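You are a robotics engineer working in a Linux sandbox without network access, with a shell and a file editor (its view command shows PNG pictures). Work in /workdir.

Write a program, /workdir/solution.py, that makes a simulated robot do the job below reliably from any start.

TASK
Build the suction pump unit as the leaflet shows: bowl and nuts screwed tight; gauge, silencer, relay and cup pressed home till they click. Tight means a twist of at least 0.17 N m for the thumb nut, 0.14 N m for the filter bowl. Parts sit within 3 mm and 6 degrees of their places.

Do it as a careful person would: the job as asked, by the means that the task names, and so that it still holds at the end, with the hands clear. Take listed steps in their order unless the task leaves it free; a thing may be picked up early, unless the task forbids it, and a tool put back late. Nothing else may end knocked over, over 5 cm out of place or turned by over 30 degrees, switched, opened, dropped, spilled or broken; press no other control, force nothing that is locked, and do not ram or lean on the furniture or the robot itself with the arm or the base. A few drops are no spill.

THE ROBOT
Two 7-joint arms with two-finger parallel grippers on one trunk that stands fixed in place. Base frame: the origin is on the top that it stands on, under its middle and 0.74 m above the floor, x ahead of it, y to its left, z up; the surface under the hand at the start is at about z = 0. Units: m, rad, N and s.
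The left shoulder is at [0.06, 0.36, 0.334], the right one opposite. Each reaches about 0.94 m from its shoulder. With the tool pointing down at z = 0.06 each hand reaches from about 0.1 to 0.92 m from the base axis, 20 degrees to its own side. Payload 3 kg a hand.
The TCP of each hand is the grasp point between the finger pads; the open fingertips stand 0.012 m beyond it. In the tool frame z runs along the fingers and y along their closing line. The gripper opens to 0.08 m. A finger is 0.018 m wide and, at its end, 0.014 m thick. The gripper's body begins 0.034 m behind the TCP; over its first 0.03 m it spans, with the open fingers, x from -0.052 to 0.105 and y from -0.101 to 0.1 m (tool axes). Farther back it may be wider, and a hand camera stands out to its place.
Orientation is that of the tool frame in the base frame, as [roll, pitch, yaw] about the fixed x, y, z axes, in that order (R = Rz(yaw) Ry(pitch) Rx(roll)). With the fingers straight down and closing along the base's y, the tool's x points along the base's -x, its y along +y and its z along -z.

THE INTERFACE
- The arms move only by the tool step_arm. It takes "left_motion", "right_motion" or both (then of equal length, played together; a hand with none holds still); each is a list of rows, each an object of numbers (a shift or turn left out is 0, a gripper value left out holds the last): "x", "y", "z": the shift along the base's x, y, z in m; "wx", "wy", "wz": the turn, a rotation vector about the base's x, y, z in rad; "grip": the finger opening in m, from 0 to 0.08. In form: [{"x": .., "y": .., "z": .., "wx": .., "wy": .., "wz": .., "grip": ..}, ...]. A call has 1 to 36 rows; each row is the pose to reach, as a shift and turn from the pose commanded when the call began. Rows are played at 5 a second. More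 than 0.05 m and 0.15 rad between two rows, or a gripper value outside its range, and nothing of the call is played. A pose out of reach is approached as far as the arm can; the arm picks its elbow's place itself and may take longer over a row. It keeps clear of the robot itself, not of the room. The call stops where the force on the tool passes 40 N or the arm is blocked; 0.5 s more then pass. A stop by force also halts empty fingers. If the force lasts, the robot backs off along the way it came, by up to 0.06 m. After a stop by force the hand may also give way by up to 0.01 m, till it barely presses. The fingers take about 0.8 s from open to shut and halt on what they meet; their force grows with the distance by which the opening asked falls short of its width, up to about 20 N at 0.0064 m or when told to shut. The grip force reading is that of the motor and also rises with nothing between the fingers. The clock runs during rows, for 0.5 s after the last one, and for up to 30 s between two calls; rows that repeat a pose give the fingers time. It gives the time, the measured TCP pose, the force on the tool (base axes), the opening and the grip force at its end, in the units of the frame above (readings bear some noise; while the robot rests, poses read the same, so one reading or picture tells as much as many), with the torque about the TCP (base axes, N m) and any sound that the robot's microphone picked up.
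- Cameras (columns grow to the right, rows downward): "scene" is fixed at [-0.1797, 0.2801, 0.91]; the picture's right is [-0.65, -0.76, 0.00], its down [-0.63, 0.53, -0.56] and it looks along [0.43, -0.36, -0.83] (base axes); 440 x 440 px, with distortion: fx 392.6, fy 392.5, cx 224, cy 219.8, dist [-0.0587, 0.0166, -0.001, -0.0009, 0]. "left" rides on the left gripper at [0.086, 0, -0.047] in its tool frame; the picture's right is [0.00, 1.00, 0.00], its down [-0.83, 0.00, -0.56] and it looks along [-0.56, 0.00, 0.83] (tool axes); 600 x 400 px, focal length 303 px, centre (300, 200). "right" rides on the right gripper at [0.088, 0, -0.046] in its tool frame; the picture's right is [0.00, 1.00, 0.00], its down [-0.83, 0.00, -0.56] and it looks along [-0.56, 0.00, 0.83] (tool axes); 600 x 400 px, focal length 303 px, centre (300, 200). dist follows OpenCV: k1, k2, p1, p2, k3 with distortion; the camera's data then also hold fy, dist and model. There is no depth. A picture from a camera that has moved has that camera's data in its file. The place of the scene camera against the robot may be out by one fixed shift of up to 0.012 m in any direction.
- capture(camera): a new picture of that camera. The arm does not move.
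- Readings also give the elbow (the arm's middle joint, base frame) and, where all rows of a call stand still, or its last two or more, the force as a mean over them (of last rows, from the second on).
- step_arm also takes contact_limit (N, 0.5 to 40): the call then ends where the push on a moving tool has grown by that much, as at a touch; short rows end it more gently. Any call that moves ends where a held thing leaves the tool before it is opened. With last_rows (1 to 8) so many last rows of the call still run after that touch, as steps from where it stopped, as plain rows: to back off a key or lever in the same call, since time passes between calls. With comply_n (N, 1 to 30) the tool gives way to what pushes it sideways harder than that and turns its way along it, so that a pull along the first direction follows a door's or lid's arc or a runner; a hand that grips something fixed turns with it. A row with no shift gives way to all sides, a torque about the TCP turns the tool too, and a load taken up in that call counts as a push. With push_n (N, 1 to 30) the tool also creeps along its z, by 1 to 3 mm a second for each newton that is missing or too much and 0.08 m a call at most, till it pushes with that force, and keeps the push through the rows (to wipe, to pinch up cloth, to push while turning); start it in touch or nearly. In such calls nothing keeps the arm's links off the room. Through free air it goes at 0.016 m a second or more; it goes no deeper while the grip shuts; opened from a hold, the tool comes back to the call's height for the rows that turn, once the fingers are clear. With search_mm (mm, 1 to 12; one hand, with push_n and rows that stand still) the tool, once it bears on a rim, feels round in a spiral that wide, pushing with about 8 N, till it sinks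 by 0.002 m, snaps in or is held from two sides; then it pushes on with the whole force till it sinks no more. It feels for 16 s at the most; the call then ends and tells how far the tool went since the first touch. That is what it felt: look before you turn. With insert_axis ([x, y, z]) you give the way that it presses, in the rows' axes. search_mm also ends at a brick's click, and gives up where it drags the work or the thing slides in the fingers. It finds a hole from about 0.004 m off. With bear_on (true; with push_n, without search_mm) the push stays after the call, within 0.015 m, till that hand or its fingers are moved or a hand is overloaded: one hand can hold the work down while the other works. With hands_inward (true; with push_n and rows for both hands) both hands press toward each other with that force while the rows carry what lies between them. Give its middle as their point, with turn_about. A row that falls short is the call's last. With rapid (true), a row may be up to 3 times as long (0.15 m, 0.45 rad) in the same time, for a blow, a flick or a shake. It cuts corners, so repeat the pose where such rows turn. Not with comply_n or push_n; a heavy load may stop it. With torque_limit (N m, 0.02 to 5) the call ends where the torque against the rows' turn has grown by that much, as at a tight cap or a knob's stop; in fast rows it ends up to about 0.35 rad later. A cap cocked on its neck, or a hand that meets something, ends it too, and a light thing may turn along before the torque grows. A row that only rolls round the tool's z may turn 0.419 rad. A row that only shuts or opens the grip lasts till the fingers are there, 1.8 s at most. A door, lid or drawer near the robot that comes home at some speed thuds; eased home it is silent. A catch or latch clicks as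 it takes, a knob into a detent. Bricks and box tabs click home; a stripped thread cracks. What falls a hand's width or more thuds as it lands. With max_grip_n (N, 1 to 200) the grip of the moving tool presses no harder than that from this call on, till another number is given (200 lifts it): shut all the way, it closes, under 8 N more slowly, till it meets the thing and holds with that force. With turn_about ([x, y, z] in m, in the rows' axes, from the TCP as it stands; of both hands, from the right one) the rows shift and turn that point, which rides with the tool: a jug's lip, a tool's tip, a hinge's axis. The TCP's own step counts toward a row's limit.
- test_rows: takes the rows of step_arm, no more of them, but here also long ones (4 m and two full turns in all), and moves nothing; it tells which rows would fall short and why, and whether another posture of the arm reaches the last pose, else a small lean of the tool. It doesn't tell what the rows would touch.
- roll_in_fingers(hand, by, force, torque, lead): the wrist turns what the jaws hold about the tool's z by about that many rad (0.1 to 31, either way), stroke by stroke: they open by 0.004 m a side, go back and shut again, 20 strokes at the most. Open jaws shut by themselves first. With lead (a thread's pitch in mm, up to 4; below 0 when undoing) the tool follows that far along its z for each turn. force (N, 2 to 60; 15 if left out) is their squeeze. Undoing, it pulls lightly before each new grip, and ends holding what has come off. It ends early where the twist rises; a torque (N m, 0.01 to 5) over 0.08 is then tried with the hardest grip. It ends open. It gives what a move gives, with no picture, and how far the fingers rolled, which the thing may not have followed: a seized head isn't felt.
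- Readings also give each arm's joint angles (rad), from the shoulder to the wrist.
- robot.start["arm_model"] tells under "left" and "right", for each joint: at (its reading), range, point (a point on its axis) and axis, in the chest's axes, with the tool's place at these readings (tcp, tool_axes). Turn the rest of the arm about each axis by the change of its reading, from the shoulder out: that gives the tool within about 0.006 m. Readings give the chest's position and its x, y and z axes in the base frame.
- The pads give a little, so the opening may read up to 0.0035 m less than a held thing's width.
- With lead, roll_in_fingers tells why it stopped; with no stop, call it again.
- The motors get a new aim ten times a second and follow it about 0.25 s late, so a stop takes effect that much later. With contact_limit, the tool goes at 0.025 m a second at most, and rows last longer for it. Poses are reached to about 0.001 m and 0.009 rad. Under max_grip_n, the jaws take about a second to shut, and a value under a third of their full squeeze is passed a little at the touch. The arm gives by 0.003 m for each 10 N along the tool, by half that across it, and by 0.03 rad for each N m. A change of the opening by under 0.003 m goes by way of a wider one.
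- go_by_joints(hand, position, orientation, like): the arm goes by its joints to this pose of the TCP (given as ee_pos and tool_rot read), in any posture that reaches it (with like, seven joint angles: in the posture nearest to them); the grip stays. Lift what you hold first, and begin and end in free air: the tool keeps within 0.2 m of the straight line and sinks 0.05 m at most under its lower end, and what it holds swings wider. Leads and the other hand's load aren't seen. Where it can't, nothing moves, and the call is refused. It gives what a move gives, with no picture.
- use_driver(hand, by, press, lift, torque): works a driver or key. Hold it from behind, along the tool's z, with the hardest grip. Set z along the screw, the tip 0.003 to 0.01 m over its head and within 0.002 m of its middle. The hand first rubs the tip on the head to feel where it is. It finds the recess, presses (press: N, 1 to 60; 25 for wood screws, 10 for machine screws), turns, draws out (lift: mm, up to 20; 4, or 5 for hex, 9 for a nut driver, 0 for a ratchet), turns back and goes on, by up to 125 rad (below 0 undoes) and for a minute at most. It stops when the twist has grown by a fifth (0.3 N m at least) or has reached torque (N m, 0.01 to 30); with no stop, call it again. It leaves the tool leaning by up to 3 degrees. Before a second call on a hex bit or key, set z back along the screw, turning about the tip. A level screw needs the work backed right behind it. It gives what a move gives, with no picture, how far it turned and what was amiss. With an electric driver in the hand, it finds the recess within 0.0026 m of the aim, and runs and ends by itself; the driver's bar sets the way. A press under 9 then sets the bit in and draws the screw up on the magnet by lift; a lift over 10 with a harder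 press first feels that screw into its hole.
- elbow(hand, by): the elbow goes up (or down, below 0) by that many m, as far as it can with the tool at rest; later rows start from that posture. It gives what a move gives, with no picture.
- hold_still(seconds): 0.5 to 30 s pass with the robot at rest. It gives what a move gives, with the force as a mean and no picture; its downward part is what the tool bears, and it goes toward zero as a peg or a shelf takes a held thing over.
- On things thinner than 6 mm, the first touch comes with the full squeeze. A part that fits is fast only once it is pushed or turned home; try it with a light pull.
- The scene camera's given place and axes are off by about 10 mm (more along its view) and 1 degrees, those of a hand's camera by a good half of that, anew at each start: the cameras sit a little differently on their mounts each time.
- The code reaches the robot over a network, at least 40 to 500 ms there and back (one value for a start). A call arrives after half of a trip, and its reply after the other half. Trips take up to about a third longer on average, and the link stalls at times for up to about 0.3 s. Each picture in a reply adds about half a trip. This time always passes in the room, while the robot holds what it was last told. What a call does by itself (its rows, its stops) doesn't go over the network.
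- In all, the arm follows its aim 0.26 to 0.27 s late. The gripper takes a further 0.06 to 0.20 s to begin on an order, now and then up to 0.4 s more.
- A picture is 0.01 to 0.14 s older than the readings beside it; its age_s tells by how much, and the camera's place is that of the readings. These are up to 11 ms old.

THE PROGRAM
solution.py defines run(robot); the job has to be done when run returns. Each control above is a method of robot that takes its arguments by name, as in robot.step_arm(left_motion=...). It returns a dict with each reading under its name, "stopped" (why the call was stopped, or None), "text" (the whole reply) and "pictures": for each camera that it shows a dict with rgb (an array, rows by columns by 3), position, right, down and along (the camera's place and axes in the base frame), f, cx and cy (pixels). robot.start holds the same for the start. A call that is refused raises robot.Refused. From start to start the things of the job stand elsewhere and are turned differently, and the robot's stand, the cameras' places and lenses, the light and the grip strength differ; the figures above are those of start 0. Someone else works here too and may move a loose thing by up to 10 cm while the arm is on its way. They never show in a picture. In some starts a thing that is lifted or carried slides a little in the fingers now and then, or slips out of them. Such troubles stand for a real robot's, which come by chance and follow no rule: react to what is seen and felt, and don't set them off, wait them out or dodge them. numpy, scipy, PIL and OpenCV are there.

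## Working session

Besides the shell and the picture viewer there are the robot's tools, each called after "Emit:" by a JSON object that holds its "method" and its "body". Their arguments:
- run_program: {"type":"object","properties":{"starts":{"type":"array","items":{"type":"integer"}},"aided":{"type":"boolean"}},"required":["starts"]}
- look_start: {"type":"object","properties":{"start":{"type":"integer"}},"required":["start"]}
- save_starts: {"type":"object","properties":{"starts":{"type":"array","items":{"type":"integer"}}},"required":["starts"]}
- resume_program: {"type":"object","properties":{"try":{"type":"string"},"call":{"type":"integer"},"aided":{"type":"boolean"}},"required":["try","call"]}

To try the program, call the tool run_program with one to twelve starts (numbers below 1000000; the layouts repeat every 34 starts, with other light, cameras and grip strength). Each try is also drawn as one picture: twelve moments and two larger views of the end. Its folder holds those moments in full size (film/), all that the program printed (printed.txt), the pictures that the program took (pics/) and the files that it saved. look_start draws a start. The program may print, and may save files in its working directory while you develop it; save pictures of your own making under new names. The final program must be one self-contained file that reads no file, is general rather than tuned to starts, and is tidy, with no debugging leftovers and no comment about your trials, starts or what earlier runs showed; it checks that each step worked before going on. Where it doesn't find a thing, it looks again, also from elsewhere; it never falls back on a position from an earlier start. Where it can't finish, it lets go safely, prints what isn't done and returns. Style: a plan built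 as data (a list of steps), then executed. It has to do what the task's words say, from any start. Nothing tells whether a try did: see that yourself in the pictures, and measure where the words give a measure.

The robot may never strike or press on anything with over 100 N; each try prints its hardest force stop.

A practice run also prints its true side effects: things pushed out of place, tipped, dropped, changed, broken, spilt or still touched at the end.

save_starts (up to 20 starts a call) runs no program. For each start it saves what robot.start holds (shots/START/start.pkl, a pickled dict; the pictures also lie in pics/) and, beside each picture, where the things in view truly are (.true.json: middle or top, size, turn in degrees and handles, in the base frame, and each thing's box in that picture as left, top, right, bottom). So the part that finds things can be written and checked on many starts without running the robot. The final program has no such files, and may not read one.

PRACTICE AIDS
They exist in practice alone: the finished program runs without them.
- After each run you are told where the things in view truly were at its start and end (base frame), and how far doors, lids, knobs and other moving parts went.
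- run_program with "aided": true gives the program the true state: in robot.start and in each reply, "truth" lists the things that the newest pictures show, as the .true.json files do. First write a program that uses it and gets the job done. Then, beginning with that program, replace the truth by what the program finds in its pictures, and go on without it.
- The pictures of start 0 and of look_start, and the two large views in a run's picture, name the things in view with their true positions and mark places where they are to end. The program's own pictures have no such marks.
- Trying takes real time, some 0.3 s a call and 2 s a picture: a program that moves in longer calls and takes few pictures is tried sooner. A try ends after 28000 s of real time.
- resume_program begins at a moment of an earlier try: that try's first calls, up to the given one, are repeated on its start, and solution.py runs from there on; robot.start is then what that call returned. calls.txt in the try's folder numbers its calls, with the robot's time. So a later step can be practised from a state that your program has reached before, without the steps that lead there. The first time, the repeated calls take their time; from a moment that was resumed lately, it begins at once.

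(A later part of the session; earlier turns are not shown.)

```bash
cd /workdir; cat src/g_planner.py src/i_plan.py
```

```text
# ---------------------------------------------------------------- choosing grasps

CRUISE = 0.105
STANDOFF = 0.12
HANDOVER_COST = 3.0
MEETING_PLACES = np.array([(0.37, 0.0, 0.22), (0.42, 0.0, 0.29), (0.46, 0.03, 0.37)])
STROKE = 2.7


@dataclass(eq=False)
class Grasp:
    """How the tool holds a part: its pose in the part's frame, and the width between the pads."""
    shape: Shape
    pose: np.ndarray
    width: float
    cost: float = 0.0

    @property
    def slant(self):
        return angle_between(self.pose[:3, 2], -UP)

    @property
    def load(self):
        return apply(inv(self.pose), self.shape.corners)

    @cached_property
    def span(self):
        """The opening with which the fingers pass freely along the tool's axis."""
        points = apply(inv(self.pose), self.shape.cloud)
        passed = (np.abs(points[:, 0]) < 0.0105) & (points[:, 2] < 0.013)
        return 2 * np.abs(points[passed, 1]).max(initial=self.width / 2) + 0.009


@dataclass
class Approach:
    """Ways for a hand to come straight down to a grasp: tool poses, and for each the posture high above it."""
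    cost: float
    hand: str
    grasp: Grasp
    opening: float
    rise: float
    tools: list
    hovers: list


@dataclass
class Meeting:
    """A way to pass a part: the giver's posture, the taker's postures before it closes in, and the taker's grasp."""
    cost: float
    giving: np.ndarray
    taking: list
    grasp: Grasp


@cache
def grasps(kind):
    """The grasps that a kind of part allows, from above, aslant, from the side and from below."""
    found = []
    for (rank, (height, width, *phase)), slant, depth in product(enumerate(kind.holds), range(-165, 181, 15), (1, 4, 7)):
        pose = spin(np.radians(sum(phase))) @ frame(turn(1, np.radians(slant)) @ DOWN, height * MM * UP)
        grasp = Grasp(kind.shape, pose @ shift(0, 0, -depth * MM), width * MM, 0.2 * rank + 0.03 * depth)
        points, boxes = apply(inv(grasp.pose), kind.shape.cloud), hand_boxes(grasp.width + 0.002)
        if box_distance(boxes, points).min() > 0 and box_distance(boxes[:len(PALM_BOXES)], points).min() > 0.007:
            found.append(grasp)
    return found


def spins(kind, count=24):
    """The turns about its axis that leave a part looking the same."""
    count = kind.sides or count
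    return spin(np.arange(count) * 2 * np.pi / count)


def pinch(gaps, least, ample=0.008):
    """The cost of going through narrow gaps."""
    return np.where(gaps > least, 1.5 * np.maximum(0, 1 - gaps / ample) ** 2, np.inf)


def rise_from(bottom):
    return max(0.05, CRUISE - bottom)


def descent(space, grasp, tools, opening, rise, costs=0.0, turning=0.0):
    """The best approach to any of some tool poses, leaving the wrist free to turn on so far; None if there is none."""
    costs = costs + np.zeros(len(tools))
    wrists = apply(tools, [[0, 0, -0.207]])[:, 0] - BASES[space.hand] - 0.334 * UP
    gaps = np.where(np.isfinite(costs) & (norm(wrists) < 0.83), 1.0, -1.0)
    for height in (0, 0.012, 0.03, 0.06, rise):
        live = np.flatnonzero(gaps > 0.0008)
        if len(live):
            gaps[live] = np.minimum(gaps[live], space.hand_gap(shift(0, 0, height) @ tools[live], opening, reach=0.008))
    live = np.flatnonzero(gaps > 0.0008)
    if not len(live):
        return None
    which, q = space.solutions(tools[live])
    which = live[which]
    costs = (costs + pinch(gaps, 0.0008))[which] + 2 * (q[:, 6] + turning > space.limits[1, 6] - 0.04)
    ways = []
    for cost, k, posture in space.choices(which, q, costs)[:8]:
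        line = follow(space.hand, posture, shift(np.outer([0.33, 0.67, 1], rise * UP)) @ tools[k])
        if space.joint_room(line).min() > 0.04 and space.arm_gap(line).min() > 0.012:
            ways.append((max(cost, space.strain(line[-1]) + cost - space.strain(posture)), tools[k], line[-1]))
        if len(ways) == 4:
            break
    if not ways:
        return None
    costs, tools, hovers = zip(*sorted(ways, key=first))
    return Approach(costs[0], space.hand, grasp, opening, rise, tools, hovers)


@cache
def fine_hand_model(opening):
    fingers, rest = hand_boxes(opening, fingers_only=True), np.reshape(PALM_BOXES + WRIST_BOXES, (-1, 3, 2)) * MM
    return np.vstack([fingers, rest]), np.vstack([box_points(fingers, 0.003), box_points(rest, 0.01)])


def hands_gap(poses, opening, other_opening):
    """The least room between a hand and the other one at some poses in its tool frame."""
    (boxes, points), (other_boxes, other_points) = (fine_hand_model(round(o, 3)) for o in (opening, other_opening))
    return min(box_distance(boxes, apply(poses, other_points)).min(),
               box_distance(other_boxes, apply(inv(poses), points)).min())


@cache
def mates(kind, held, wanted):
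    """The spins of a grasp by which a second hand can take a held part, the best first, each with its cost."""
    found, backs = [], shift(np.outer([0.008, 0.016, 0.028, 0.045, 0.07], UP))
    for pose in spins(kind, 4) @ wanted.pose:
        relative = inv(held.pose) @ pose
        if relative[2, 2] < 0.4 and (gap := hands_gap(relative[None], held.width, wanted.span)) > 0.002:
            gap = min(gap, hands_gap(relative @ inv(backs), held.width, wanted.span),
                      hands_gap(backs @ relative, held.span, wanted.width))
            if gap > 0.002:
                found.append((2 * pinch(gap, 0.002) + 0.3 * abs(relative[1, 1]), Grasp(kind.shape, pose, wanted.width)))
    return sorted(found, key=first)


class Planner:
    """Finds the best chain of grasps that takes a part to its seat: in one hand, or passed once or twice."""

    def __init__(self, bench, part, seat):
        self.bench, self.part, self.seat, self.kind = bench, part, seat, KINDS[part.name]
        self.others = bench.things(without=part)
        for name in ('space', 'picking', 'seating', 'meeting'):
            setattr(self, name, cache(getattr(self, name)))

    def space(self, hand, with_part=None):
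        """A hand's surroundings, with the part where it lies, in its seat, or left out."""
        part = {'lying': [self.part], 'seated': [self.part.at(self.seat)], None: []}[with_part]
        return self.bench.space(hand, self.others + part)

    def pick_poses(self, grasp):
        """The tool poses of a grasp on the loose part that do not lean too far, and the cost of each lean."""
        poses = [self.part.pose]
        if self.kind.flips and abs(self.part.axis[2]) < 0.5:
            poses.append(flipped(self.part).pose)
        if not self.kind.sides:
            poses = [pose @ spin(np.arctan2(pose[2, 1], pose[2, 0])) for pose in poses]
        tools = np.vstack([pose @ spins(self.kind) @ grasp.pose for pose in poses])
        lean, skew = angle_between(tools[:, :3, 2], -UP), np.abs(tools[:, 2, 1])
        fair = (lean < 0.9) & (skew < 0.55)
        return tools[fair], (lean[fair] / 0.6) ** 2 + 2 * skew[fair] ** 2

    def picking(self, hand, grasp):
        tools, costs = self.pick_poses(grasp)
        ways = []
        for opening, extra in ((grasp.span + 0.008, 0), (grasp.span - 0.001, 0.1)):
            way = descent(self.space(hand, 'lying'), grasp, tools, min(opening, 0.08), rise_from(self.part.bottom), costs + extra)
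            ways += [way] * (way is not None)
            if way and way.cost < costs.min() + 0.9:
                break
        return min(ways, key=lambda way: way.cost, default=None)

    def seating(self, hand, grasp):
        tools = self.seat @ spins(self.kind) @ grasp.pose
        shut = self.space(hand).hand_gap(tools, grasp.width, reach=0.002)
        costs = np.where(shut > 0.0008, (grasp.slant / 0.52) ** 2, np.inf)
        return descent(self.space(hand, 'seated'), grasp, tools, grasp.span - 0.002, rise_from(self.seat[2, 3]), costs)

    def meeting(self, giver, held, wanted):
        taker, side = OTHER[giver], 1 if giver == 'right' else -1
        for price, grasp in mates(self.kind, held, wanted)[:2]:
            relative = inv(held.pose) @ grasp.pose
            across = unit(UP - relative[:3, 2])
            ahead = unit(np.cross(across, np.cross(UP + relative[:3, 2] + [1e-3, 0, 0], across)))
            level = np.diag([-side, side, -1]) @ np.array([np.cross(across, ahead), across, ahead])
            place, yaw, roll, pitch = lattice(range(len(MEETING_PLACES)), (0, 0.45, -0.45), (0, 0.4, -0.4), HEADINGS).T
            givers = frame(turn(2, yaw) @ turn(0, roll) @ turn(1, pitch) @ level, MEETING_PLACES[place.astype(int)])
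            fair = np.flatnonzero(np.maximum(givers[:, 2, 2], (givers @ relative)[:, 2, 2]) < 0.2)
            costs = 0.2 * place[fair]
            for hand, tools in ((giver, givers[fair]), (taker, givers[fair] @ relative @ shift(0, 0, -STANDOFF))):
                which, q = self.space(hand).solutions(tools, 0.35)
                least = np.full(len(fair), np.inf)
                np.minimum.at(least, which, self.space(hand).strain(q))
                costs += least
            for k in np.argsort(costs)[:12]:
                if postures := self.meeting_postures(giver, held, givers[fair[k]], givers[fair[k]] @ relative):
                    return Meeting(price + costs[k] / 2, *postures, grasp)
        return None

    def meeting_postures(self, giver, held, giving, taking):
        """Postures from which the giver can draw back and the taker can close in, or None."""
        postures = [None]
        for hand, start, way in ((giver, giving, -STANDOFF), (OTHER[giver], taking @ shift(0, 0, -STANDOFF), STANDOFF)):
            space = self.bench.space(hand, self.others, postures[0], transit=True)
            alone = self.bench.space(hand, self.others, transit=True)
            line = start @ shift(np.outer([0, 0.33, 0.67, 1], way * UP))
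            if space.hand_gap(line[:1], 0.06)[0] < 0.015 or alone.hand_gap(line, 0.06, held.load).min() < 0.015:
                return None
            lines = [follow(hand, q, line) for _, _, q in space.choices(*space.solutions(line[:1]), 0, 0.025)[:4]]
            postures = [q[0] for q in lines if alone.joint_room(q).min() > 0.05 and alone.arm_gap(q).min() > 0.015]
            if not postures:
                return None
            if hand == giver:
                offered = postures[0]
        return offered, postures

    def chains(self, held):
        """Each hand that may begin, with the grasps that follow one another and the least that they cost."""
        every = grasps(self.kind)
        upright = [g for g in every if g.slant < 0.3]
        sideways = [g for g in every if round(np.degrees(g.slant)) in (90, 135, 180)]
        tails = [()] + [(g,) for g in upright] + [(a, b) for a in sideways for b in upright if b.slant < 0.1]
        prices = [sum(g.cost + HANDOVER_COST for g in tail) + sum((g.slant / 0.52) ** 2 for g in tail[-1:]) for tail in tails]
        if held:
            starts = [(0, held.hand, held.grasp)]
        else:
            starts = [(g.cost + costs.min(), hand, g) for g in every if len(costs := self.pick_poses(g)[1]) for hand in HANDS]
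        return sorted(((cost + (price if tail else (slant / 0.52) ** 2), hand, (grasp, *tail))
                       for cost, hand, grasp in starts for slant in [grasp.slant]
                       for price, tail in zip(prices, tails) if tail or slant < 0.85), key=first)

    def best(self, held=None):
        """The moves of the cheapest chain: a pick unless the part is held, the meetings, and the seating."""
        best, least = None, np.inf
        for bound, hand, chain in self.chains(held):
            if bound + 1.0 >= least:
                break
            hands = [hand, OTHER[hand], hand][:len(chain)]
            passes = list(zip(hands, chain, chain[1:]))
            if not (last := self.seating(hands[-1], chain[-1])) or not (held or self.picking(hand, chain[0])):
                continue
            moves = [] if held else [self.picking(hand, chain[0])]
            cost = sum(m.cost for m in moves + [last]) + sum(g.cost for g in chain) + HANDOVER_COST * len(passes)
            if cost + 0.5 >= least or not all(mates(self.kind, a, b) for _, a, b in passes):
                continue
            if cost + sum(mates(self.kind, a, b)[0][0] + 0.8 for _, a, b in passes) < least:
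                meetings = [self.meeting(*one) for one in passes]
                if all(meetings) and (cost := cost + sum(m.cost for m in meetings)) < least:
                    best, least = moves + meetings + [last], cost
        if best is None:
            raise Trouble(f'there is no way to bring the {self.part.name} to its place')
        return best

    def from_above(self, opening, turning=0.0, grasp=None):
        """The best approach from straight above to the seated part, with room to turn it by so much if asked."""
        ways = []
        upright = [grasp] if grasp else [g for g in grasps(self.kind) if g.slant < 0.1 and g.cost < 0.25]
        for hand, grasp in product(HANDS, upright):
            space, tools = self.space(hand, None), self.seat @ spin(np.arange(24) * np.pi / 12) @ grasp.pose
            gaps = space.hand_gap(tools, opening - 0.007 * (turning > 0), reach=0.008)
            swept = np.min([np.roll(gaps, k) for k in range(int(np.ceil(turning / (np.pi / 12))) + 1)], 0)
            costs = grasp.cost + 2 * pinch(swept, 0.0003) + 0.5 * (gaps.min() < 0.001)
            ways.append(descent(space, grasp, tools, opening, rise_from(self.seat[2, 3]), costs, turning))
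        if not any(ways):
            raise Trouble(f'no hand can get at the {self.part.name} from above')
        return min(filter(None, ways), key=lambda way: way.cost)


# ---------------------------------------------------------------- the job

PLAN = [
    Step('rubber pad', NEST, entry=27, rest=8.5, home=8.5),
    Step('vacuum pump', NEST, entry=27, rest=20.5, home=20.5),
    Step('clamp plate', NEST, entry=77, rest=42.3, home=42.3),
    Step('thumb nut', STUD_A, entry=63.3, rest=53.4, home=47.3, finish='screw', pitch=1, torque=0.25),
    Step('thumb nut', STUD_B, entry=63.3, rest=53.4, home=47.3, finish='screw', pitch=1, torque=0.25),
    Step('valve coil', VALVE, entry=81.5, rest=36.6, home=36.6),
    Step('filter element', FILTER, entry=48, rest=32.5, home=32.5),
    Step('thumb nut', VALVE, entry=81.5, rest=72.5, home=66.6, finish='screw', pitch=1, torque=0.25),
    Step('filter bowl', FILTER, entry=62.5, rest=31.3, home=25.4, finish='screw', pitch=2, torque=0.22),
    Step('bronze silencer', VENT, entry=31.6, rest=19, home=15.5, finish='press'),
    Step('vacuum gauge', PORT, entry=33.3, rest=20.5, home=17, finish='press'),
    Step('suction cup', BARB, entry=42, rest=36, home=33.2, finish='press'),
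    Step('relay', SOCKET, entry=24.2, rest=17, home=14, finish='press')]


def run(robot):
    fitter, left = Fitter(robot, [step.part for step in PLAN]), list(PLAN)
    try:
        fitter.bench.survey()
        while left:
            fitter.carry_out(left[0])
            left.pop(0)
    except Trouble as trouble:
        print(f'Stopped: {trouble}. Not done: ' + ', '.join(step.part for step in left))
    for tidy in (fitter.set_down, partial(fitter.bench.park, 'left'), partial(fitter.bench.park, 'right')):
        try:
            tidy()
        except Trouble as trouble:
            print(f'While clearing the hands: {trouble}.')
    if not left:
        print('The pump unit is built.')
```

```bash
cd /workdir; cat src/h_skills.py
```

```text
# ---------------------------------------------------------------- handling the parts

ATTEMPTS = 8
HOPS = [np.zeros(3)] * 2 + [radius * np.array([np.cos(a), np.sin(a), 0]) for radius, count in ((0.0009, 4), (0.0017, 6))
                            for a in np.arange(count) * 2 * np.pi / count + 1000 * radius]
GRIP_SPREAD = np.array([0.001, 0.0002, 0.001, 0.015, 0.03, 0.02])


@dataclass
class Step:
    """A part that goes to a site of the chassis, and how it is made fast there.

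    The heights are those of its underside, in millimetres: where it enters, where it comes to rest, and at home.
    """
    part: str
    site: tuple
    entry: float
    rest: float
    home: float
    finish: str = 'leave'
    pitch: float = 0.0
    torque: float = 0.0

    def seat(self, height):
        return shift(np.array([*self.site, height]) * MM)


@dataclass
class Hold:
    """A part in a hand."""
    hand: str
    name: str
    grasp: Grasp


class Fitter:
    """Carries out the steps, checks each, and tries again where one did not work."""

    def __init__(self, robot, parts):
        self.body = Body(robot)
        self.bench = Bench(self.body, parts)
        self.placed, self.doubted, self.clicked = None, None, False

    def carry_out(self, step):
        self.placed, self.clicked = None, False
        for attempt in range(ATTEMPTS):
            try:
                if self.placed is None:
                    self.bring(step)
                return getattr(self, step.finish)(step)
            except Trouble as trouble:
                self.recover(trouble)
                if attempt == ATTEMPTS - 1:
                    raise

    def bring(self, step):
        """Gets a part from wherever it is on to its site, planning afresh after every move."""
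        bench = self.bench
        for _ in range(8):
            part = self.held_part() if bench.held else bench.find(step.part)
            try:
                move = Planner(bench, part, bench.chassis.pose @ step.seat(step.rest)).best(bench.held)[0]
            except Trouble:
                self.set_down()
                raise
            if not bench.held:
                self.pick(part, move)
            elif isinstance(move, Meeting):
                self.hand_over(move)
            elif self.insert(step, move):
                return
        self.set_down()
        raise Trouble(f'the {step.part} keeps shifting in the fingers')

    def recover(self, trouble):
        """Takes both hands back into free air, opening one that holds nothing that it should."""
        body, held = self.body, self.bench.held
        for hand in sorted(HANDS, key=lambda h: bool(held and held.hand == h)):
            if not (held and held.hand == hand) and body.reading[hand + '_grasp_force'] > 5:
                body.grip(hand, body.opening(hand) + 0.012)
            pose = body.pose(hand)
            if norm((pose - body.pose(OTHER[hand]))[:3, 3]) < 0.1:
                body.glide(hand, pose @ shift(0, 0, -STANDOFF), contact_limit=15)
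            elif pose[2, 3] < CRUISE:
                body.glide(hand, shift(0, 0, CRUISE + 0.03 - pose[2, 3]) @ pose, contact_limit=15)

    # ---- the part in the hand

    def held_part(self):
        held = self.bench.held
        return Thing(held.name, held.grasp.shape, self.body.pose(held.hand) @ inv(held.grasp.pose))

    def close_on(self, hand, part, grasp):
        """Shuts a hand on a part and checks its width. The pads centre it; along them it stays where it was."""
        self.body.grip(hand, 0)
        if not -0.0048 < self.body.opening(hand) - grasp.width < 0.003:
            self.body.grip(hand, grasp.span + 0.004)
            raise Trouble(f'the fingers missed the {part.name}')
        miss = apply(inv(self.body.pose(hand)), (part.pose @ grasp.pose)[:3, 3])
        return Hold(hand, part.name, Grasp(grasp.shape, grasp.pose @ shift(-miss * [1, 0, 1]), grasp.width))

    def feel(self):
        """Checks that the part is still between the pads as it was."""
        held, opening = self.bench.held, self.body.opening(self.bench.held.hand)
        if opening < 0.002:
            self.bench.last_seen[held.name] = self.held_part().centre * [1, 1, 0]
            self.bench.held = None
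            self.body.grip(held.hand, 0.06)
            raise Trouble(f'the {held.name} slipped out of the fingers')
        if abs(opening - held.grasp.width + 0.001) > 0.0045:
            self.set_down()
            raise Trouble(f'the {held.name} turned in the fingers')

    def regard(self, views):
        """Measures afresh how the part sits between the pads, and tells how far it had slid."""
        held, belief = self.bench.held, self.held_part()
        tool, fingers = self.body.pose(held.hand), [view.fingers for view in views]
        ray = unit(belief.centre - views[0].eye)
        depth, angle = lattice(ticks(0.012, 0.002), ticks(0.65, 0.05)).T
        poses = shift(np.outer(depth, ray)) @ about(tool[:3, 3], rotmat(np.outer(angle, tool[:3, 1]))) @ belief.pose
        offsets = np.outer(ticks(0.012, 0.0004), np.cross(ray, tool[:3, 1]))
        options = []
        for slack, pose in [(1, belief.pose)] + [(3, p) for p in search(KINDS[held.name], views, poses, offsets, 3)[0]]:
            prior = pose, GRIP_SPREAD * [slack, 1, slack, 1, slack, 1], tool[:3, :3]
            part = fit(belief.at(pose), views, (5, 4, 3, 2, 1.5), FREE, fingers, prior=prior)
            options.append((agreement(part, views, fingers) * (1.15 if slack == 1 else 1), part))
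        part = max(options, key=first)[1]
        held.grasp = Grasp(part.shape, inv(part.pose) @ tool, held.grasp.width)
        return norm(part.cloud() - belief.cloud()).max()

    # ---- picking, passing and putting down

    def hover(self, approach):
        """Brings a hand high above one of the tool poses of an approach, and tells which pose that is."""
        held = self.bench.held
        self.bench.park(OTHER[approach.hand])
        if not held:
            self.body.grip(approach.hand, approach.opening)
        return approach.tools[self.bench.travel(approach.hand, approach.hovers, held.grasp.load if held else None)]

    def come_down(self, hand, tool):
        self.body.glide(hand, shift(0, 0, 0.025) @ tool, contact_limit=5)
        if self.body.pose(hand)[2, 3] < tool[2, 3] + 0.028:
            self.body.glide(hand, tool, 0.003, contact_limit=4)
        if norm((self.body.pose(hand) - tool)[:3, 3]) > 0.004:
            raise Trouble('the hand met something on its way down')

    def go_up(self, hand, rise):
        self.body.glide(hand, shift(0, 0, rise) @ self.body.pose(hand), contact_limit=12)

    def pick(self, part, approach):
        bench, hand = self.bench, approach.hand
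        tool, view = self.hover(approach), bench.snap(hand)
        lying = part.pose, [0.003, 0.003, 0.0005, 0.02, 0.02, 0.05], np.eye(3)
        seen = fit(part, [view], occluders=bench.things(without=part), prior=lying)
        if merit(seen, [view]) > 0.2 and norm(seen.centre - part.centre) < 0.004:
            tool = shift(seen.centre - part.centre) @ tool
        elif self.doubted is None or norm(self.doubted - part.centre) > 0.003:
            self.doubted = part.centre
            bench.leads[part] = SURE
            bench.notice(view, [part.name])
            raise Trouble(f'the {part.name} is no longer where it was')
        self.come_down(hand, tool)
        bench.held = self.close_on(hand, part.at(tool @ inv(approach.grasp.pose)), approach.grasp)
        bench.forget(part)
        self.go_up(hand, approach.rise)
        self.feel()

    def hand_over(self, meeting):
        bench, body, held = self.bench, self.body, self.bench.held
        giver, taker, grasp = held.hand, OTHER[held.hand], meeting.grasp
        bench.park(taker)
        body.grip(taker, grasp.span)
        bench.travel(giver, [meeting.giving], held.grasp.load)
        self.feel()
        bench.travel(taker, meeting.taking)
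        body.glide(taker, self.held_part().pose @ grasp.pose @ shift(0, 0, -0.06), contact_limit=6)
        self.feel()
        self.regard([bench.snap(giver), bench.snap(taker)])
        tool = self.held_part().pose @ grasp.pose
        if hands_gap((inv(held.grasp.pose) @ grasp.pose)[None], held.grasp.width, grasp.span) < 0.001:
            raise Trouble(f'the {held.name} slid too far for the other hand to take it')
        body.glide(taker, tool @ shift(0, 0, -0.028), contact_limit=5)
        body.settle(taker, tool @ shift(0, 0, -0.028), np.zeros(3), tool[:3, 2])
        body.glide(taker, body.pose(taker) @ shift(0, 0, 0.028), 0.003, contact_limit=5)
        if norm((body.pose(taker) - tool)[:3, 3]) > 0.004:
            raise Trouble('the hands met each other')
        bench.held = self.close_on(taker, self.held_part(), grasp)
        body.grip(giver, held.grasp.span)
        body.glide(giver, body.pose(giver) @ shift(0, 0, -STANDOFF), contact_limit=10)
        bench.park(giver)
        self.feel()

    def set_down(self):
        """Lays a held part on a free spot of the bench, from where it can be picked up anew."""
        bench, body, held = self.bench, self.body, self.bench.held
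        if not held:
            return
        spots = lattice(np.arange(0.18, 0.48, 0.03), np.arange(bench.wall + 0.15, 0.2, 0.03), [0.03])
        room = np.min([t.distance(spots) for t in bench.screens + bench.assembly() + bench.loose()], 0)
        spots = spots[np.argsort(-np.minimum(room, 0.1) + 0.05 * norm(spots - body.pose(held.hand)[:3, 3]))[:12]]
        rot = held.grasp.pose[:3, :3] if held.grasp.slant < 0.35 else DOWN
        reach = -(np.vstack([held.grasp.load, box_points(hand_boxes(0.05), 1)]) @ rot[2]).min()
        tools = frame(turn(2, HEADINGS)[:, None] @ rot, spots * [1, 1, 0] + (reach + 0.012) * UP).reshape(-1, 4, 4)
        approach = descent(bench.space(held.hand, bench.things()), held.grasp, tools, held.grasp.span, CRUISE)
        if approach is None:
            raise Trouble(f'there is no room to put the {held.name} down')
        tool = self.hover(approach)
        if body.glide(held.hand, shift(0, 0, 0.015) @ tool, contact_limit=3):
            body.glide(held.hand, shift(0, 0, -0.013) @ tool, 0.0015, contact_limit=3)
        body.grip(held.hand, held.grasp.span + 0.004)
        bench.leads[self.held_part()], bench.held = 1.0, None
        self.go_up(held.hand, CRUISE)

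    # ---- fitting

    def insert(self, step, approach):
        """Lowers the held part on to its site, feeling round if it lands on a rim. False if it needs a new plan."""
        bench, body, hand = self.bench, self.body, approach.hand
        seat = inv(bench.chassis.pose) @ self.hover(approach) @ inv(approach.grasp.pose)
        depth = (step.entry - step.rest) * MM
        for hop in HOPS:
            self.feel()
            view = bench.snap(hand)
            if max(self.regard([view]), bench.refit_chassis(view, [self.held_part()])) > 0.003:
                self.go_up(hand, max(0.0, CRUISE - self.held_part().bottom))
                return False
            above = shift(hop + (depth + 0.004) * UP) @ bench.chassis.pose @ seat @ bench.held.grasp.pose
            if body.glide(hand, above, contact_limit=5):
                body.settle(hand, above, inv(bench.held.grasp.pose)[:3, 3], UP)
                if body.glide(hand, shift(0, 0, -0.008) @ body.pose(hand), 0.001, contact_limit=3):
                    body.glide(hand, shift(0, 0, 0.001 - depth) @ body.pose(hand), 0.0015, contact_limit=4)
            self.clicked = body.heard_click()
            if self.clicked or self.held_part().pose[2, 3] < step.rest * MM + min(0.004, depth / 2):
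                break
            self.go_up(hand, max(0.003, above[2, 3] + 0.004 - body.pose(hand)[2, 3]))
        else:
            self.go_up(hand, CRUISE - self.held_part().bottom)
            self.set_down()
            raise Trouble(f'the {step.part} would not go on')
        if step.finish == 'press' and not self.clicked:
            body.glide(hand, shift(0, 0, (step.home - step.rest) * MM - 0.005) @ body.pose(hand), 0.001, contact_limit=14)
            self.clicked = body.heard_click()
        body.grip(hand, approach.opening)
        self.placed, bench.held = Thing(step.part, approach.grasp.shape, seat), None
        bench.fitted.append(self.placed)
        self.go_up(hand, approach.rise)
        self.measure(step, hand)
        return True

    def measure(self, step, hand):
        """Looks at the part on its site and notes its height. If it does not sit there, it counts as loose again."""
        bench, view, placed = self.bench, self.bench.snap(hand), self.placed
        bench.refit_chassis(view)
        site, others = bench.chassis.pose @ placed.pose, bench.assembly(without=placed)
        heights = np.arange(step.home - 3, step.entry + 2) * MM - site[2, 3]
        pose = search(KINDS[step.part], [view], shift(np.outer(heights, UP)) @ site, np.zeros((1, 3)))[0][0]
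        sitting = pose, [0.001, 0.001, 0.005, 0.05, 0.05, 0.05], np.eye(3)
        part = fit(placed.at(pose), [view], (3, 2, 1.5), FREE, others, prior=sitting)

        def sits(thing):
            offset = thing.pose[:3, 3] - site[:3, 3]
            return (norm(offset[:2]) < 0.0027 and angle_between(thing.axis, UP) < 0.09
                    and step.home - 3 < thing.pose[2, 3] / MM < step.rest + 2.7)

        if merit(part, [view]) < SURE or not sits(part):
            bench.fitted.remove(placed)
            bench.leads[part], self.placed = 1.0, None
            studied = bench.examine(part)
            if not studied or not sits(part := studied[0]):
                raise Trouble(f'the {step.part} does not sit on its site')
            bench.forget(part)
            bench.fitted.append(placed)
        placed.pose[2, 3], self.placed = part.pose[2, 3], placed

    def leave(self, step):
        """A part that only lies in its place needs nothing more."""

    def press(self, step):
        """Presses a part home with the shut fingertips, unless it has clicked home already."""
        bench, body, shape = self.bench, self.body, self.placed.shape
        if not self.clicked:
            grasp = Grasp(shape, frame(DOWN, (shape.corners[:, 2].max() + 0.012) * UP), 0.0)
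            approach = Planner(bench, self.placed, bench.chassis.pose @ step.seat(step.home)).from_above(0.002, 0, grasp)
            tool = self.hover(approach)
            body.glide(approach.hand, shift(0, 0, self.placed.pose[2, 3] - step.home * MM + 0.005) @ tool, contact_limit=5)
            body.glide(approach.hand, shift(0, 0, -0.012) @ tool, 0.001, contact_limit=30)
            self.clicked = body.heard_click()
            self.go_up(approach.hand, approach.rise)
            body.grip(approach.hand, 0.06)
            self.measure(step, approach.hand)
        if self.placed.pose[2, 3] / MM > step.home + (2.7 if self.clicked else 1.0):
            self.clicked = False
            raise Trouble(f'the {step.part} has not clicked home')

    def screw(self, step):
        """Rolls a nut or the bowl down its thread until the twist shows that it is tight."""
        bench, body, width = self.bench, self.body, KINDS[step.part].holds[0][1] * MM
        planner = Planner(bench, self.placed, bench.chassis.pose @ step.seat(step.home))
        approach = planner.from_above(width + 0.012, STROKE)
        hand, tool = approach.hand, self.hover(approach)
        self.come_down(hand, shift(0, 0, self.placed.pose[2, 3] - step.home * MM) @ tool)
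        for _ in range(6):
            reply = body.call('roll_in_fingers', hand=hand, by=30, force=15, torque=step.torque, lead=step.pitch)
            if reply['stopped']:
                break
        self.go_up(hand, approach.rise)
        self.measure(step, hand)
        if 'rose to the torque' not in str(reply['stopped']) or self.placed.pose[2, 3] / MM > step.home + 2:
            raise Trouble(f'the {step.part} is not tight')
```

```bash
cd /workdir; cat src/d1_edges.py src/d2_colour.py
```

```text
# ---------------------------------------------------------------- pictures

MOUNT = frame(np.array([[0, 1, 0], [-0.8266, 0, -0.563], [-0.563, 0, 0.8266]]).T, (0.087, 0, -0.0465))


def sample(image, uv):
    """Bilinear samples of an image at points of any array shape."""
    flat = (uv.reshape(-1, 2) - 0.5).astype(np.float32)
    padded = np.vstack([flat, np.zeros((-len(flat) % 512 or 512, 2), np.float32)]).reshape(-1, 512, 2)
    values = cv2.remap(image, padded, None, cv2.INTER_LINEAR, borderMode=cv2.BORDER_REPLICATE)
    return values.reshape((-1,) + image.shape[2:])[:len(flat)].reshape(uv.shape[:-1] + image.shape[2:])


@dataclass(eq=False)
class Camera:
    """What has been learnt about a hand camera: its pose in the tool frame and its colour cast.

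    Its anchor is a match of the hand's own pads, which ties that pose down at close range.
    """
    hand: str
    mount: np.ndarray
    greys: list = field(default_factory=list)
    anchor: object = None


def given_pose(picture):
    axes = np.array([picture['right'], picture['down'], picture['along']], float).T
    return frame(Rotation.from_matrix(axes).as_matrix(), picture['position'])


class View:
    """One picture of a hand camera, with the tool's pose and opening at that time."""

    def __init__(self, picture, camera, tool, opening):
        self.picture, self.camera, self.tool, self.opening = picture, camera, tool, opening
        self.rgb = np.asarray(picture['rgb'], np.uint8)
        self.focal, self.centre = picture['f'], np.array([picture['cx'], picture['cy']])
        self.size = np.array(self.rgb.shape[1::-1])
        self.fine = cv2.GaussianBlur(self.rgb.astype(np.uint16) * 256, (0, 0), 0.6)
        self.fingers = [Thing('fingers', finger_shape(round(opening, 4)), tool)]
        camera.greys.append(grey_of(self.rgb))

    @property
    def pose(self):
        return self.tool @ self.camera.mount

    @property
    def eye(self):
        return self.pose[:3, 3]

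    def project(self, points):
        local = (points - self.eye) @ self.pose[:3, :3]
        return local[..., :2] / np.maximum(local[..., 2:], 1e-4) * self.focal + self.centre

    def rays(self, uv):
        flat = (np.asarray(uv, float) - self.centre) / self.focal
        return unit(np.concatenate([flat, np.ones(flat.shape[:-1] + (1,))], -1)) @ self.pose[:3, :3].T

    def on_level(self, uv, z):
        rays = self.rays(uv)
        return self.eye + rays * ((z - self.eye[2]) / np.minimum(rays[..., 2:], -1e-3))

    def shows(self, points, occluders=(), border=3):
        """Whether each point is in the picture and hidden neither by the fingers nor by the occluders."""
        uv = self.project(points)
        seen = ((uv > border) & (uv < self.size - border)).all(-1)
        for thing in (*self.fingers, *occluders):
            index = np.flatnonzero(seen)
            if len(index):
                seen[index] = ~thing.hides(self.eye, points[index])
        return seen


@cache
def finger_shape(opening):
    boxes = hand_boxes(opening, fingers_only=True) / MM + [-1.5, 1.5]
    return Shape(*[slab(*box.ravel()) for box in boxes], spacing=1)


# ---------------------------------------------------------------- fitting shapes to edges

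FREE, FLAT, FIXED = np.ones(6), np.array([1, 1, 0, 0, 0, 1]), np.zeros(6)


def outline(view, thing, occluders=(), pitch=3.0):
    """Points on the edges of a thing that the view shows, and the edges' directions, in the thing's frame."""
    shape = thing.shape
    index = shape.edges_from(apply(inv(thing.pose), view.eye))
    tail, head = shape.tail[index], shape.head[index]
    length = np.minimum(norm(view.project(apply(thing.pose, head)) - view.project(apply(thing.pose, tail))), 500)
    which, t = spread(length, int(length.sum() / pitch) + 1)
    points = tail[which] + t * (head - tail)[which]
    seen = view.shows(apply(thing.pose, points), (thing, *occluders))
    return points[seen], unit(head - tail)[which][seen], index[which][seen]


def across(view, points, directions):
    """Pixel places of edge points, and the edges' normals there."""
    uv = view.project(points)
    tangent = unit(view.project(points + MM * directions) - uv)
    return uv, tangent[..., ::-1] * [-1, 1]


def contrast(a, b):
    """How clearly two colours differ, from 0 to 1."""
    step = norm(a - b) / (6 + np.minimum(norm(a), norm(b)) * 0.025)
    return step ** 2 / (1 + step ** 2)


def find_edges(view, uv, normal, reach):
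    """For each point the offset along its normal to the likeliest edge, and that edge's weight."""
    count = int(2 * reach) + 3
    offsets = np.arange(-count, count + 1) * 0.5
    line = sample(view.fine, uv[:, None] + offsets[:, None] * normal[:, None]) / np.float32(256)
    rise, offsets = norm(line[:, 2:] - line[:, :-2]), offsets[2:-2]
    before, peak, after = rise[:, :-2], rise[:, 1:-1], rise[:, 2:]
    weight = contrast(line[:, 4:], line[:, :-4]) * ((peak >= before) & (peak > after))
    best = (weight * (1 + 0.15 * np.log1p(peak)) * np.exp(-(offsets / reach) ** 2)).argmax(1)
    pick = np.arange(len(uv)), best
    nudge = (before[pick] - after[pick]) / np.minimum(before[pick] - 2 * peak[pick] + after[pick], -1e-6) / 4
    return offsets[best] + np.clip(nudge, -0.25, 0.25), weight[pick]


class Match:
    """Points on a thing's edges, each paired with the edge line that a picture shows near it."""

    def __init__(self, view, thing, reach, occluders=(), pitch=3.0):
        self.view, self.reach = view, reach
        self.points, directions, self.edges = outline(view, thing, occluders, pitch)
        uv, self.normal = across(view, apply(thing.pose, self.points), directions @ thing.pose[:3, :3].T)
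        self.miss, self.weight = find_edges(view, uv, self.normal, reach)
        self.line = (uv * self.normal).sum(1) + self.miss

    def equations(self, pose):
        """The points at a pose, their pixel shifts per metre of motion, their misses and robust weights."""
        view, points = self.view, apply(pose, self.points)
        local = (points - view.eye) @ view.pose[:3, :3]
        lean = (self.normal * local[:, :2]).sum(1) / local[:, 2]
        slope = (np.c_[self.normal, -lean] * view.focal / local[:, 2:]) @ view.pose[:3, :3].T
        miss = self.line - (view.project(points) * self.normal).sum(1)
        return points, slope, miss, self.weight / (1 + (miss / (0.4 * self.reach)) ** 2)


def nudged(pose, twist, pivot):
    """A pose shifted by twist[:3] and turned by twist[3:] about a pivot."""
    return frame(rotmat(twist[3:]), pivot + twist[:3]) @ shift(-pivot) @ pose


def solve(thing, matches, freedom=FREE, cameras=(), prior=None):
    """One Gauss-Newton step for a thing's pose, and for the mounts of the cameras named.

    A prior is a pose that the thing is believed to have, the spread of its six coordinates, and their axes.
    """
    size = 6 + 6 * len(cameras)
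    stiffness, pull = np.diag([4e4] * 3 + [20.0] * 3 + [1e3] * (size - 6)), np.zeros(size)
    terms = [(match, thing.pose, freedom, 1) for match in matches]
    for match, pose, free, trust in terms + [(c.anchor, c.anchor.view.tool, FIXED, 40) for c in cameras]:
        points, slope, miss, weight = match.equations(pose)
        rows, view, weight = np.zeros((len(miss), size)), match.view, trust * weight
        rows[:, :6] = np.c_[slope, np.cross(points - thing.centre, slope)] * free
        if view.camera in cameras:
            at, axes = 6 + 6 * cameras.index(view.camera), view.pose[:3, :3]
            rows[:, at:at + 6] = -np.c_[slope @ axes, np.cross(points - view.eye, slope) @ axes]
        stiffness += rows.T @ (rows * weight[:, None])
        pull += rows.T @ (weight * miss)
    if prior is not None:
        belief, axes = thing.at(prior[0]), np.kron(np.eye(2), prior[2])
        firmness = axes @ np.diag(9 * freedom / np.square(prior[1])) @ axes.T
        stiffness[:6, :6] += firmness
        pull[:6] += firmness @ np.r_[belief.centre - thing.centre, rotvec(belief.pose[:3, :3] @ thing.pose[:3, :3].T)]
    step = np.linalg.solve(stiffness, pull).reshape(-1, 6)
    for camera, twist in zip(cameras, step[1:]):
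        camera.mount = camera.mount @ frame(rotmat(twist[3:]), twist[:3])
    return thing.at(nudged(thing.pose, step[0], thing.centre))


def fit(thing, views, reaches=(4, 3, 2, 1.5), freedom=FREE, occluders=(), cameras=(), prior=None):
    """A thing moved so that its edges lie on those in the pictures."""
    for reach in reaches:
        matches = [Match(view, thing, reach, occluders) for view in views]
        for _ in range(2):
            thing = solve(thing, matches, freedom, cameras, prior)
    return thing


# ---------------------------------------------------------------- colours and templates

# Redness and blueness against green, their spread along and across that tint, and the range of log brightness.
PAINTS = {
    'red': (0.52, -0.03, 0.10, 0.03, -1.2, 2), 'orange': (0.37, -0.25, 0.10, 0.035, -0.9, 2),
    'bronze': (0.34, -0.25, 0.07, 0.025, -0.8, 0.4), 'brass': (0.19, -0.43, 0.075, 0.045, -1.1, 2),
    'amber': (0.33, -0.36, 0.08, 0.05, -0.8, 2),
    'wood': (0.16, -0.20, 0.04, 0.02, -0.8, 2), 'blue': (-0.28, 0.42, 0.08, 0.04, -1, 2),
    'glass': (-0.13, 0.13, 0.05, 0.015, -0.45, 2), 'sky': (-0.12, 0.08, 0.035, 0.012, -0.6, 2),
    'slate': (-0.07, 0.10, 0.03, 0.018, -1.5, -0.2), 'dark': (0.0, 0.02, 0.07, 0.05, -9, -0.7),
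    'white': (0.0, -0.015, 0.04, 0.025, 0.18, 2), 'cream': (0.012, -0.042, 0.02, 0.015, -0.55, 2),
    'grey': (0.0, -0.005, 0.05, 0.04, -0.6, 2), 'steel': (-0.01, 0.03, 0.07, 0.06, -0.65, 2),
    'hole': (0.0, 0.01, 9, 9, -9, -0.4), 'any': (0.0, 0.01, 9, 9, -9, 9)}
LAYERS = {paint: k for k, paint in enumerate(PAINTS)}
PLAIN = ('cream', 'grey', 'steel', 'hole', 'any')
BEARINGS, PAD = 8, 64


def grey_of(rgb):
    """The commonest near-neutral colour of a picture, which is that of the table and the walls."""
    pixels = rgb[:300:4, ::4].reshape(-1, 3).astype(float)
    pixels = np.vstack([pixels[(pixels.min(1) > 50) & (pixels.max(1) < 250)], np.ones(3)])
    tints, grey = pixels / pixels.mean(1, keepdims=True), np.ones(3)
    for width in (0.12, 0.06, 0.04, 0.04):
        weight = np.exp(-(norm(tints - grey) / width) ** 2)
        grey = weight @ tints / weight.sum()
    return grey


def colour_features(rgb, grey):
    """Redness and blueness against green, and log brightness against the table nearby, for each pixel."""
    balanced = cv2.GaussianBlur(rgb.astype(np.float32), (0, 0), 0.7) / grey.astype(np.float32)
    red, green, blue = cv2.split(cv2.resize(balanced, None, fx=1 / 8, fy=1 / 8, interpolation=cv2.INTER_AREA) + 1)
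    ground = (blue < 1.03 * green) & (blue > 0.55 * green) & (red < 1.4 * green) & (red > 0.5 * np.percentile(red, 70))
    weight = ground.astype(np.float32) + np.float32(1e-4)
    for _ in range(2):
        total, count = (cv2.GaussianBlur(a, (0, 0), 3.5) + 0.05 * cv2.GaussianBlur(a, (0, 0), 12)
                        for a in (weight * red, weight))
        level = total / count
        weight = ground / (1 + (np.log(red / level) / 0.12) ** 2) + np.float32(1e-4)
    red, green, blue = cv2.split(balanced)
    level, bright = cv2.resize(level, red.shape[::-1]), np.maximum(np.maximum(red, green), blue)
    scale = bright + 0.15 * level
    return (red - green) / scale, (blue - green) / scale, np.log((bright + 0.05 * level) / (1.05 * level))


@lru_cache(7)
def layers(view):
    """For each pixel of a padded picture, how well it matches each paint, and an edge of each bearing."""
    red, blue, light = colour_features(view.rgb, np.median(view.camera.greys, 0))
    maps = []
    for r, b, along, athwart, low, high in PAINTS.values():
        c, s = unit([r, b]).astype(np.float32)
        miss = ((((red - r) * c + (blue - b) * s) / along) ** 2 + (((blue - b) * c - (red - r) * s) / athwart) ** 2
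                + (np.maximum(np.maximum(low - light, light - high), 0) / 0.07) ** 2)
        maps.append(1 / (1 + (miss / 4) ** 2))
    logs = cv2.GaussianBlur(np.log(view.rgb + np.float32(25)), (0, 0), 1.0)
    dx, dy = (cv2.Sobel(logs, -1, *order) / 8 for order in ((1, 0), (0, 1)))
    xx, xy, yy = (np.einsum('...i,...i', *pair) for pair in ((dx, dx), (dx, dy), (dy, dy)))
    energy, coherence = xx + yy, np.hypot(xx - yy, 2 * xy) + 1e-9
    ridge = energy / (energy + 0.025 ** 2) * np.sqrt(energy / (cv2.dilate(energy, np.ones((5, 5))) + 1e-9))
    for bearing in np.arange(BEARINGS, dtype=np.float32) * np.pi / BEARINGS:
        agreement = ((xx - yy) * np.cos(2 * bearing) + 2 * xy * np.sin(2 * bearing)) / coherence
        maps.append(ridge * np.maximum(agreement, 0) ** 2)
    stack = np.full((len(maps), *(view.size[::-1] + 2 * PAD)), 50, np.uint8)
    fingers = np.zeros(view.size[::-1], np.uint8)
    for solid in view.fingers[0].shape.solids:
        corners = view.project(apply(view.tool, np.vstack([solid.lower, solid.upper])))
        cv2.fillConvexPoly(fingers, cv2.convexHull(corners.astype(np.int32)), 1)
    for layer, values in zip(stack, maps):
        layer[PAD:-PAD, PAD:-PAD] = np.where(fingers, 50, 255 * values)
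    return stack


@cache
def template(shape, direction):
    """Where a shape seen from a direction has its paints, its edges, and the background just outside it."""
    count = 48 if shape.radius < 0.08 else 120
    eye = shape.middle + unit(direction) * max(0.22, 2.5 * shape.radius)
    facing = (shape.normals * unit(eye - shape.skin)).sum(1)
    seen = np.flatnonzero(facing > 0.05)
    seen = seen[~shape.hides(eye, shape.skin[seen])]
    area = {paint: facing[seen][shape.paints[seen] == paint].sum() for paint in set(shape.paints[seen])}
    weights = facing[seen] * [(0.01 if paint == 'any' else area[paint] ** -0.5) for paint in shape.paints[seen]]
    faces = seen[np.argsort(shape.paints[seen], kind='stable')]
    faces = faces[spread(weights[np.argsort(shape.paints[seen], kind='stable')], count)[0]]

    index = shape.edges_from(eye)
    tail, run = shape.tail[index], shape.head[index] - shape.tail[index]
    which, t = spread(norm(np.cross(run, unit(eye - tail))), 6 * count)
    points, run, owners = tail[which] + t * run[which], unit(run[which]), shape.owner[index][which]
    seen = ~shape.hides(eye, points)
    points, run, owners = points[seen], run[seen], owners[seen]
    edges = spread(np.ones(len(points)), count)[0]

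    aside = unit(np.cross(run, eye - points)) * max(0.003, 0.06 * shape.radius)
    halo, paints = np.vstack([points + aside, points - aside]), np.tile([shape.solids[k].paint for k in owners], 2)
    outside = ~shape.hides(eye, 2 * halo - eye)
    vivid = outside & ~np.isin(paints, PLAIN)
    ring = spread(vivid + 1e-6 * outside + 1e-12, count // 2)[0]
    ring_layers = [LAYERS[paint if vivid.any() else 'white'] for paint in paints[ring]]
    return (np.vstack([shape.skin[faces], points[edges], halo[ring]]), run[edges],
            np.array([LAYERS[paint] for paint in shape.paints[faces]] + [0] * count + ring_layers))


def scan(view, shape, poses, shifts=((0, 0),), thinning=1):
    """How well a picture shows a shape at each pose, moved by each shift in pixels: paint, edges and clear halo."""
    back = np.einsum('nji,nj->ni', poses[:, :3, :3], view.eye - poses[:, :3, 3]) - shape.middle
    directions, which = np.unique(np.rint(unit(back) * (7 if shape.radius < 0.08 else 2)), axis=0, return_inverse=True)
    points, run, layer = (np.array(part)[which.ravel(), ::thinning]
                          for part in zip(*[template(shape, tuple(d)) for d in directions]))
    count, rot = run.shape[1], np.swapaxes(poses[:, :3, :3], 1, 2)
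    points = points @ rot + poses[:, None, :3, 3]
    normal = across(view, points[:, count:2 * count], run @ rot)[1]
    bearing = np.rint(np.arctan2(normal[..., 1], normal[..., 0]) / np.pi * BEARINGS).astype(int) % BEARINGS
    layer[:, count:2 * count] = len(PAINTS) + bearing
    stack, shifts = layers(view), np.asarray(shifts)
    reach = np.abs(shifts).max()
    uv = np.clip(np.floor(view.project(points)) + PAD, reach, view.size + 2 * PAD - 1 - reach).astype(int)
    flat = (layer * stack.shape[1] + uv[..., 1]) * stack.shape[2] + uv[..., 0]
    values = stack.take(flat.T[:, :, None].astype(np.int32) + (shifts @ [1, stack.shape[2]]).astype(np.int32))
    paint, edges, halo = (part.sum(0, np.uint16) / (255 * len(part)) for part in np.split(values, [count, 2 * count]))
    return paint, edges, 1 - halo


def likeness(view, shape, poses, shifts=((0, 0),)):
    paint, edges, clear = scan(view, shape, poses, shifts)
    return paint * edges * clear
```

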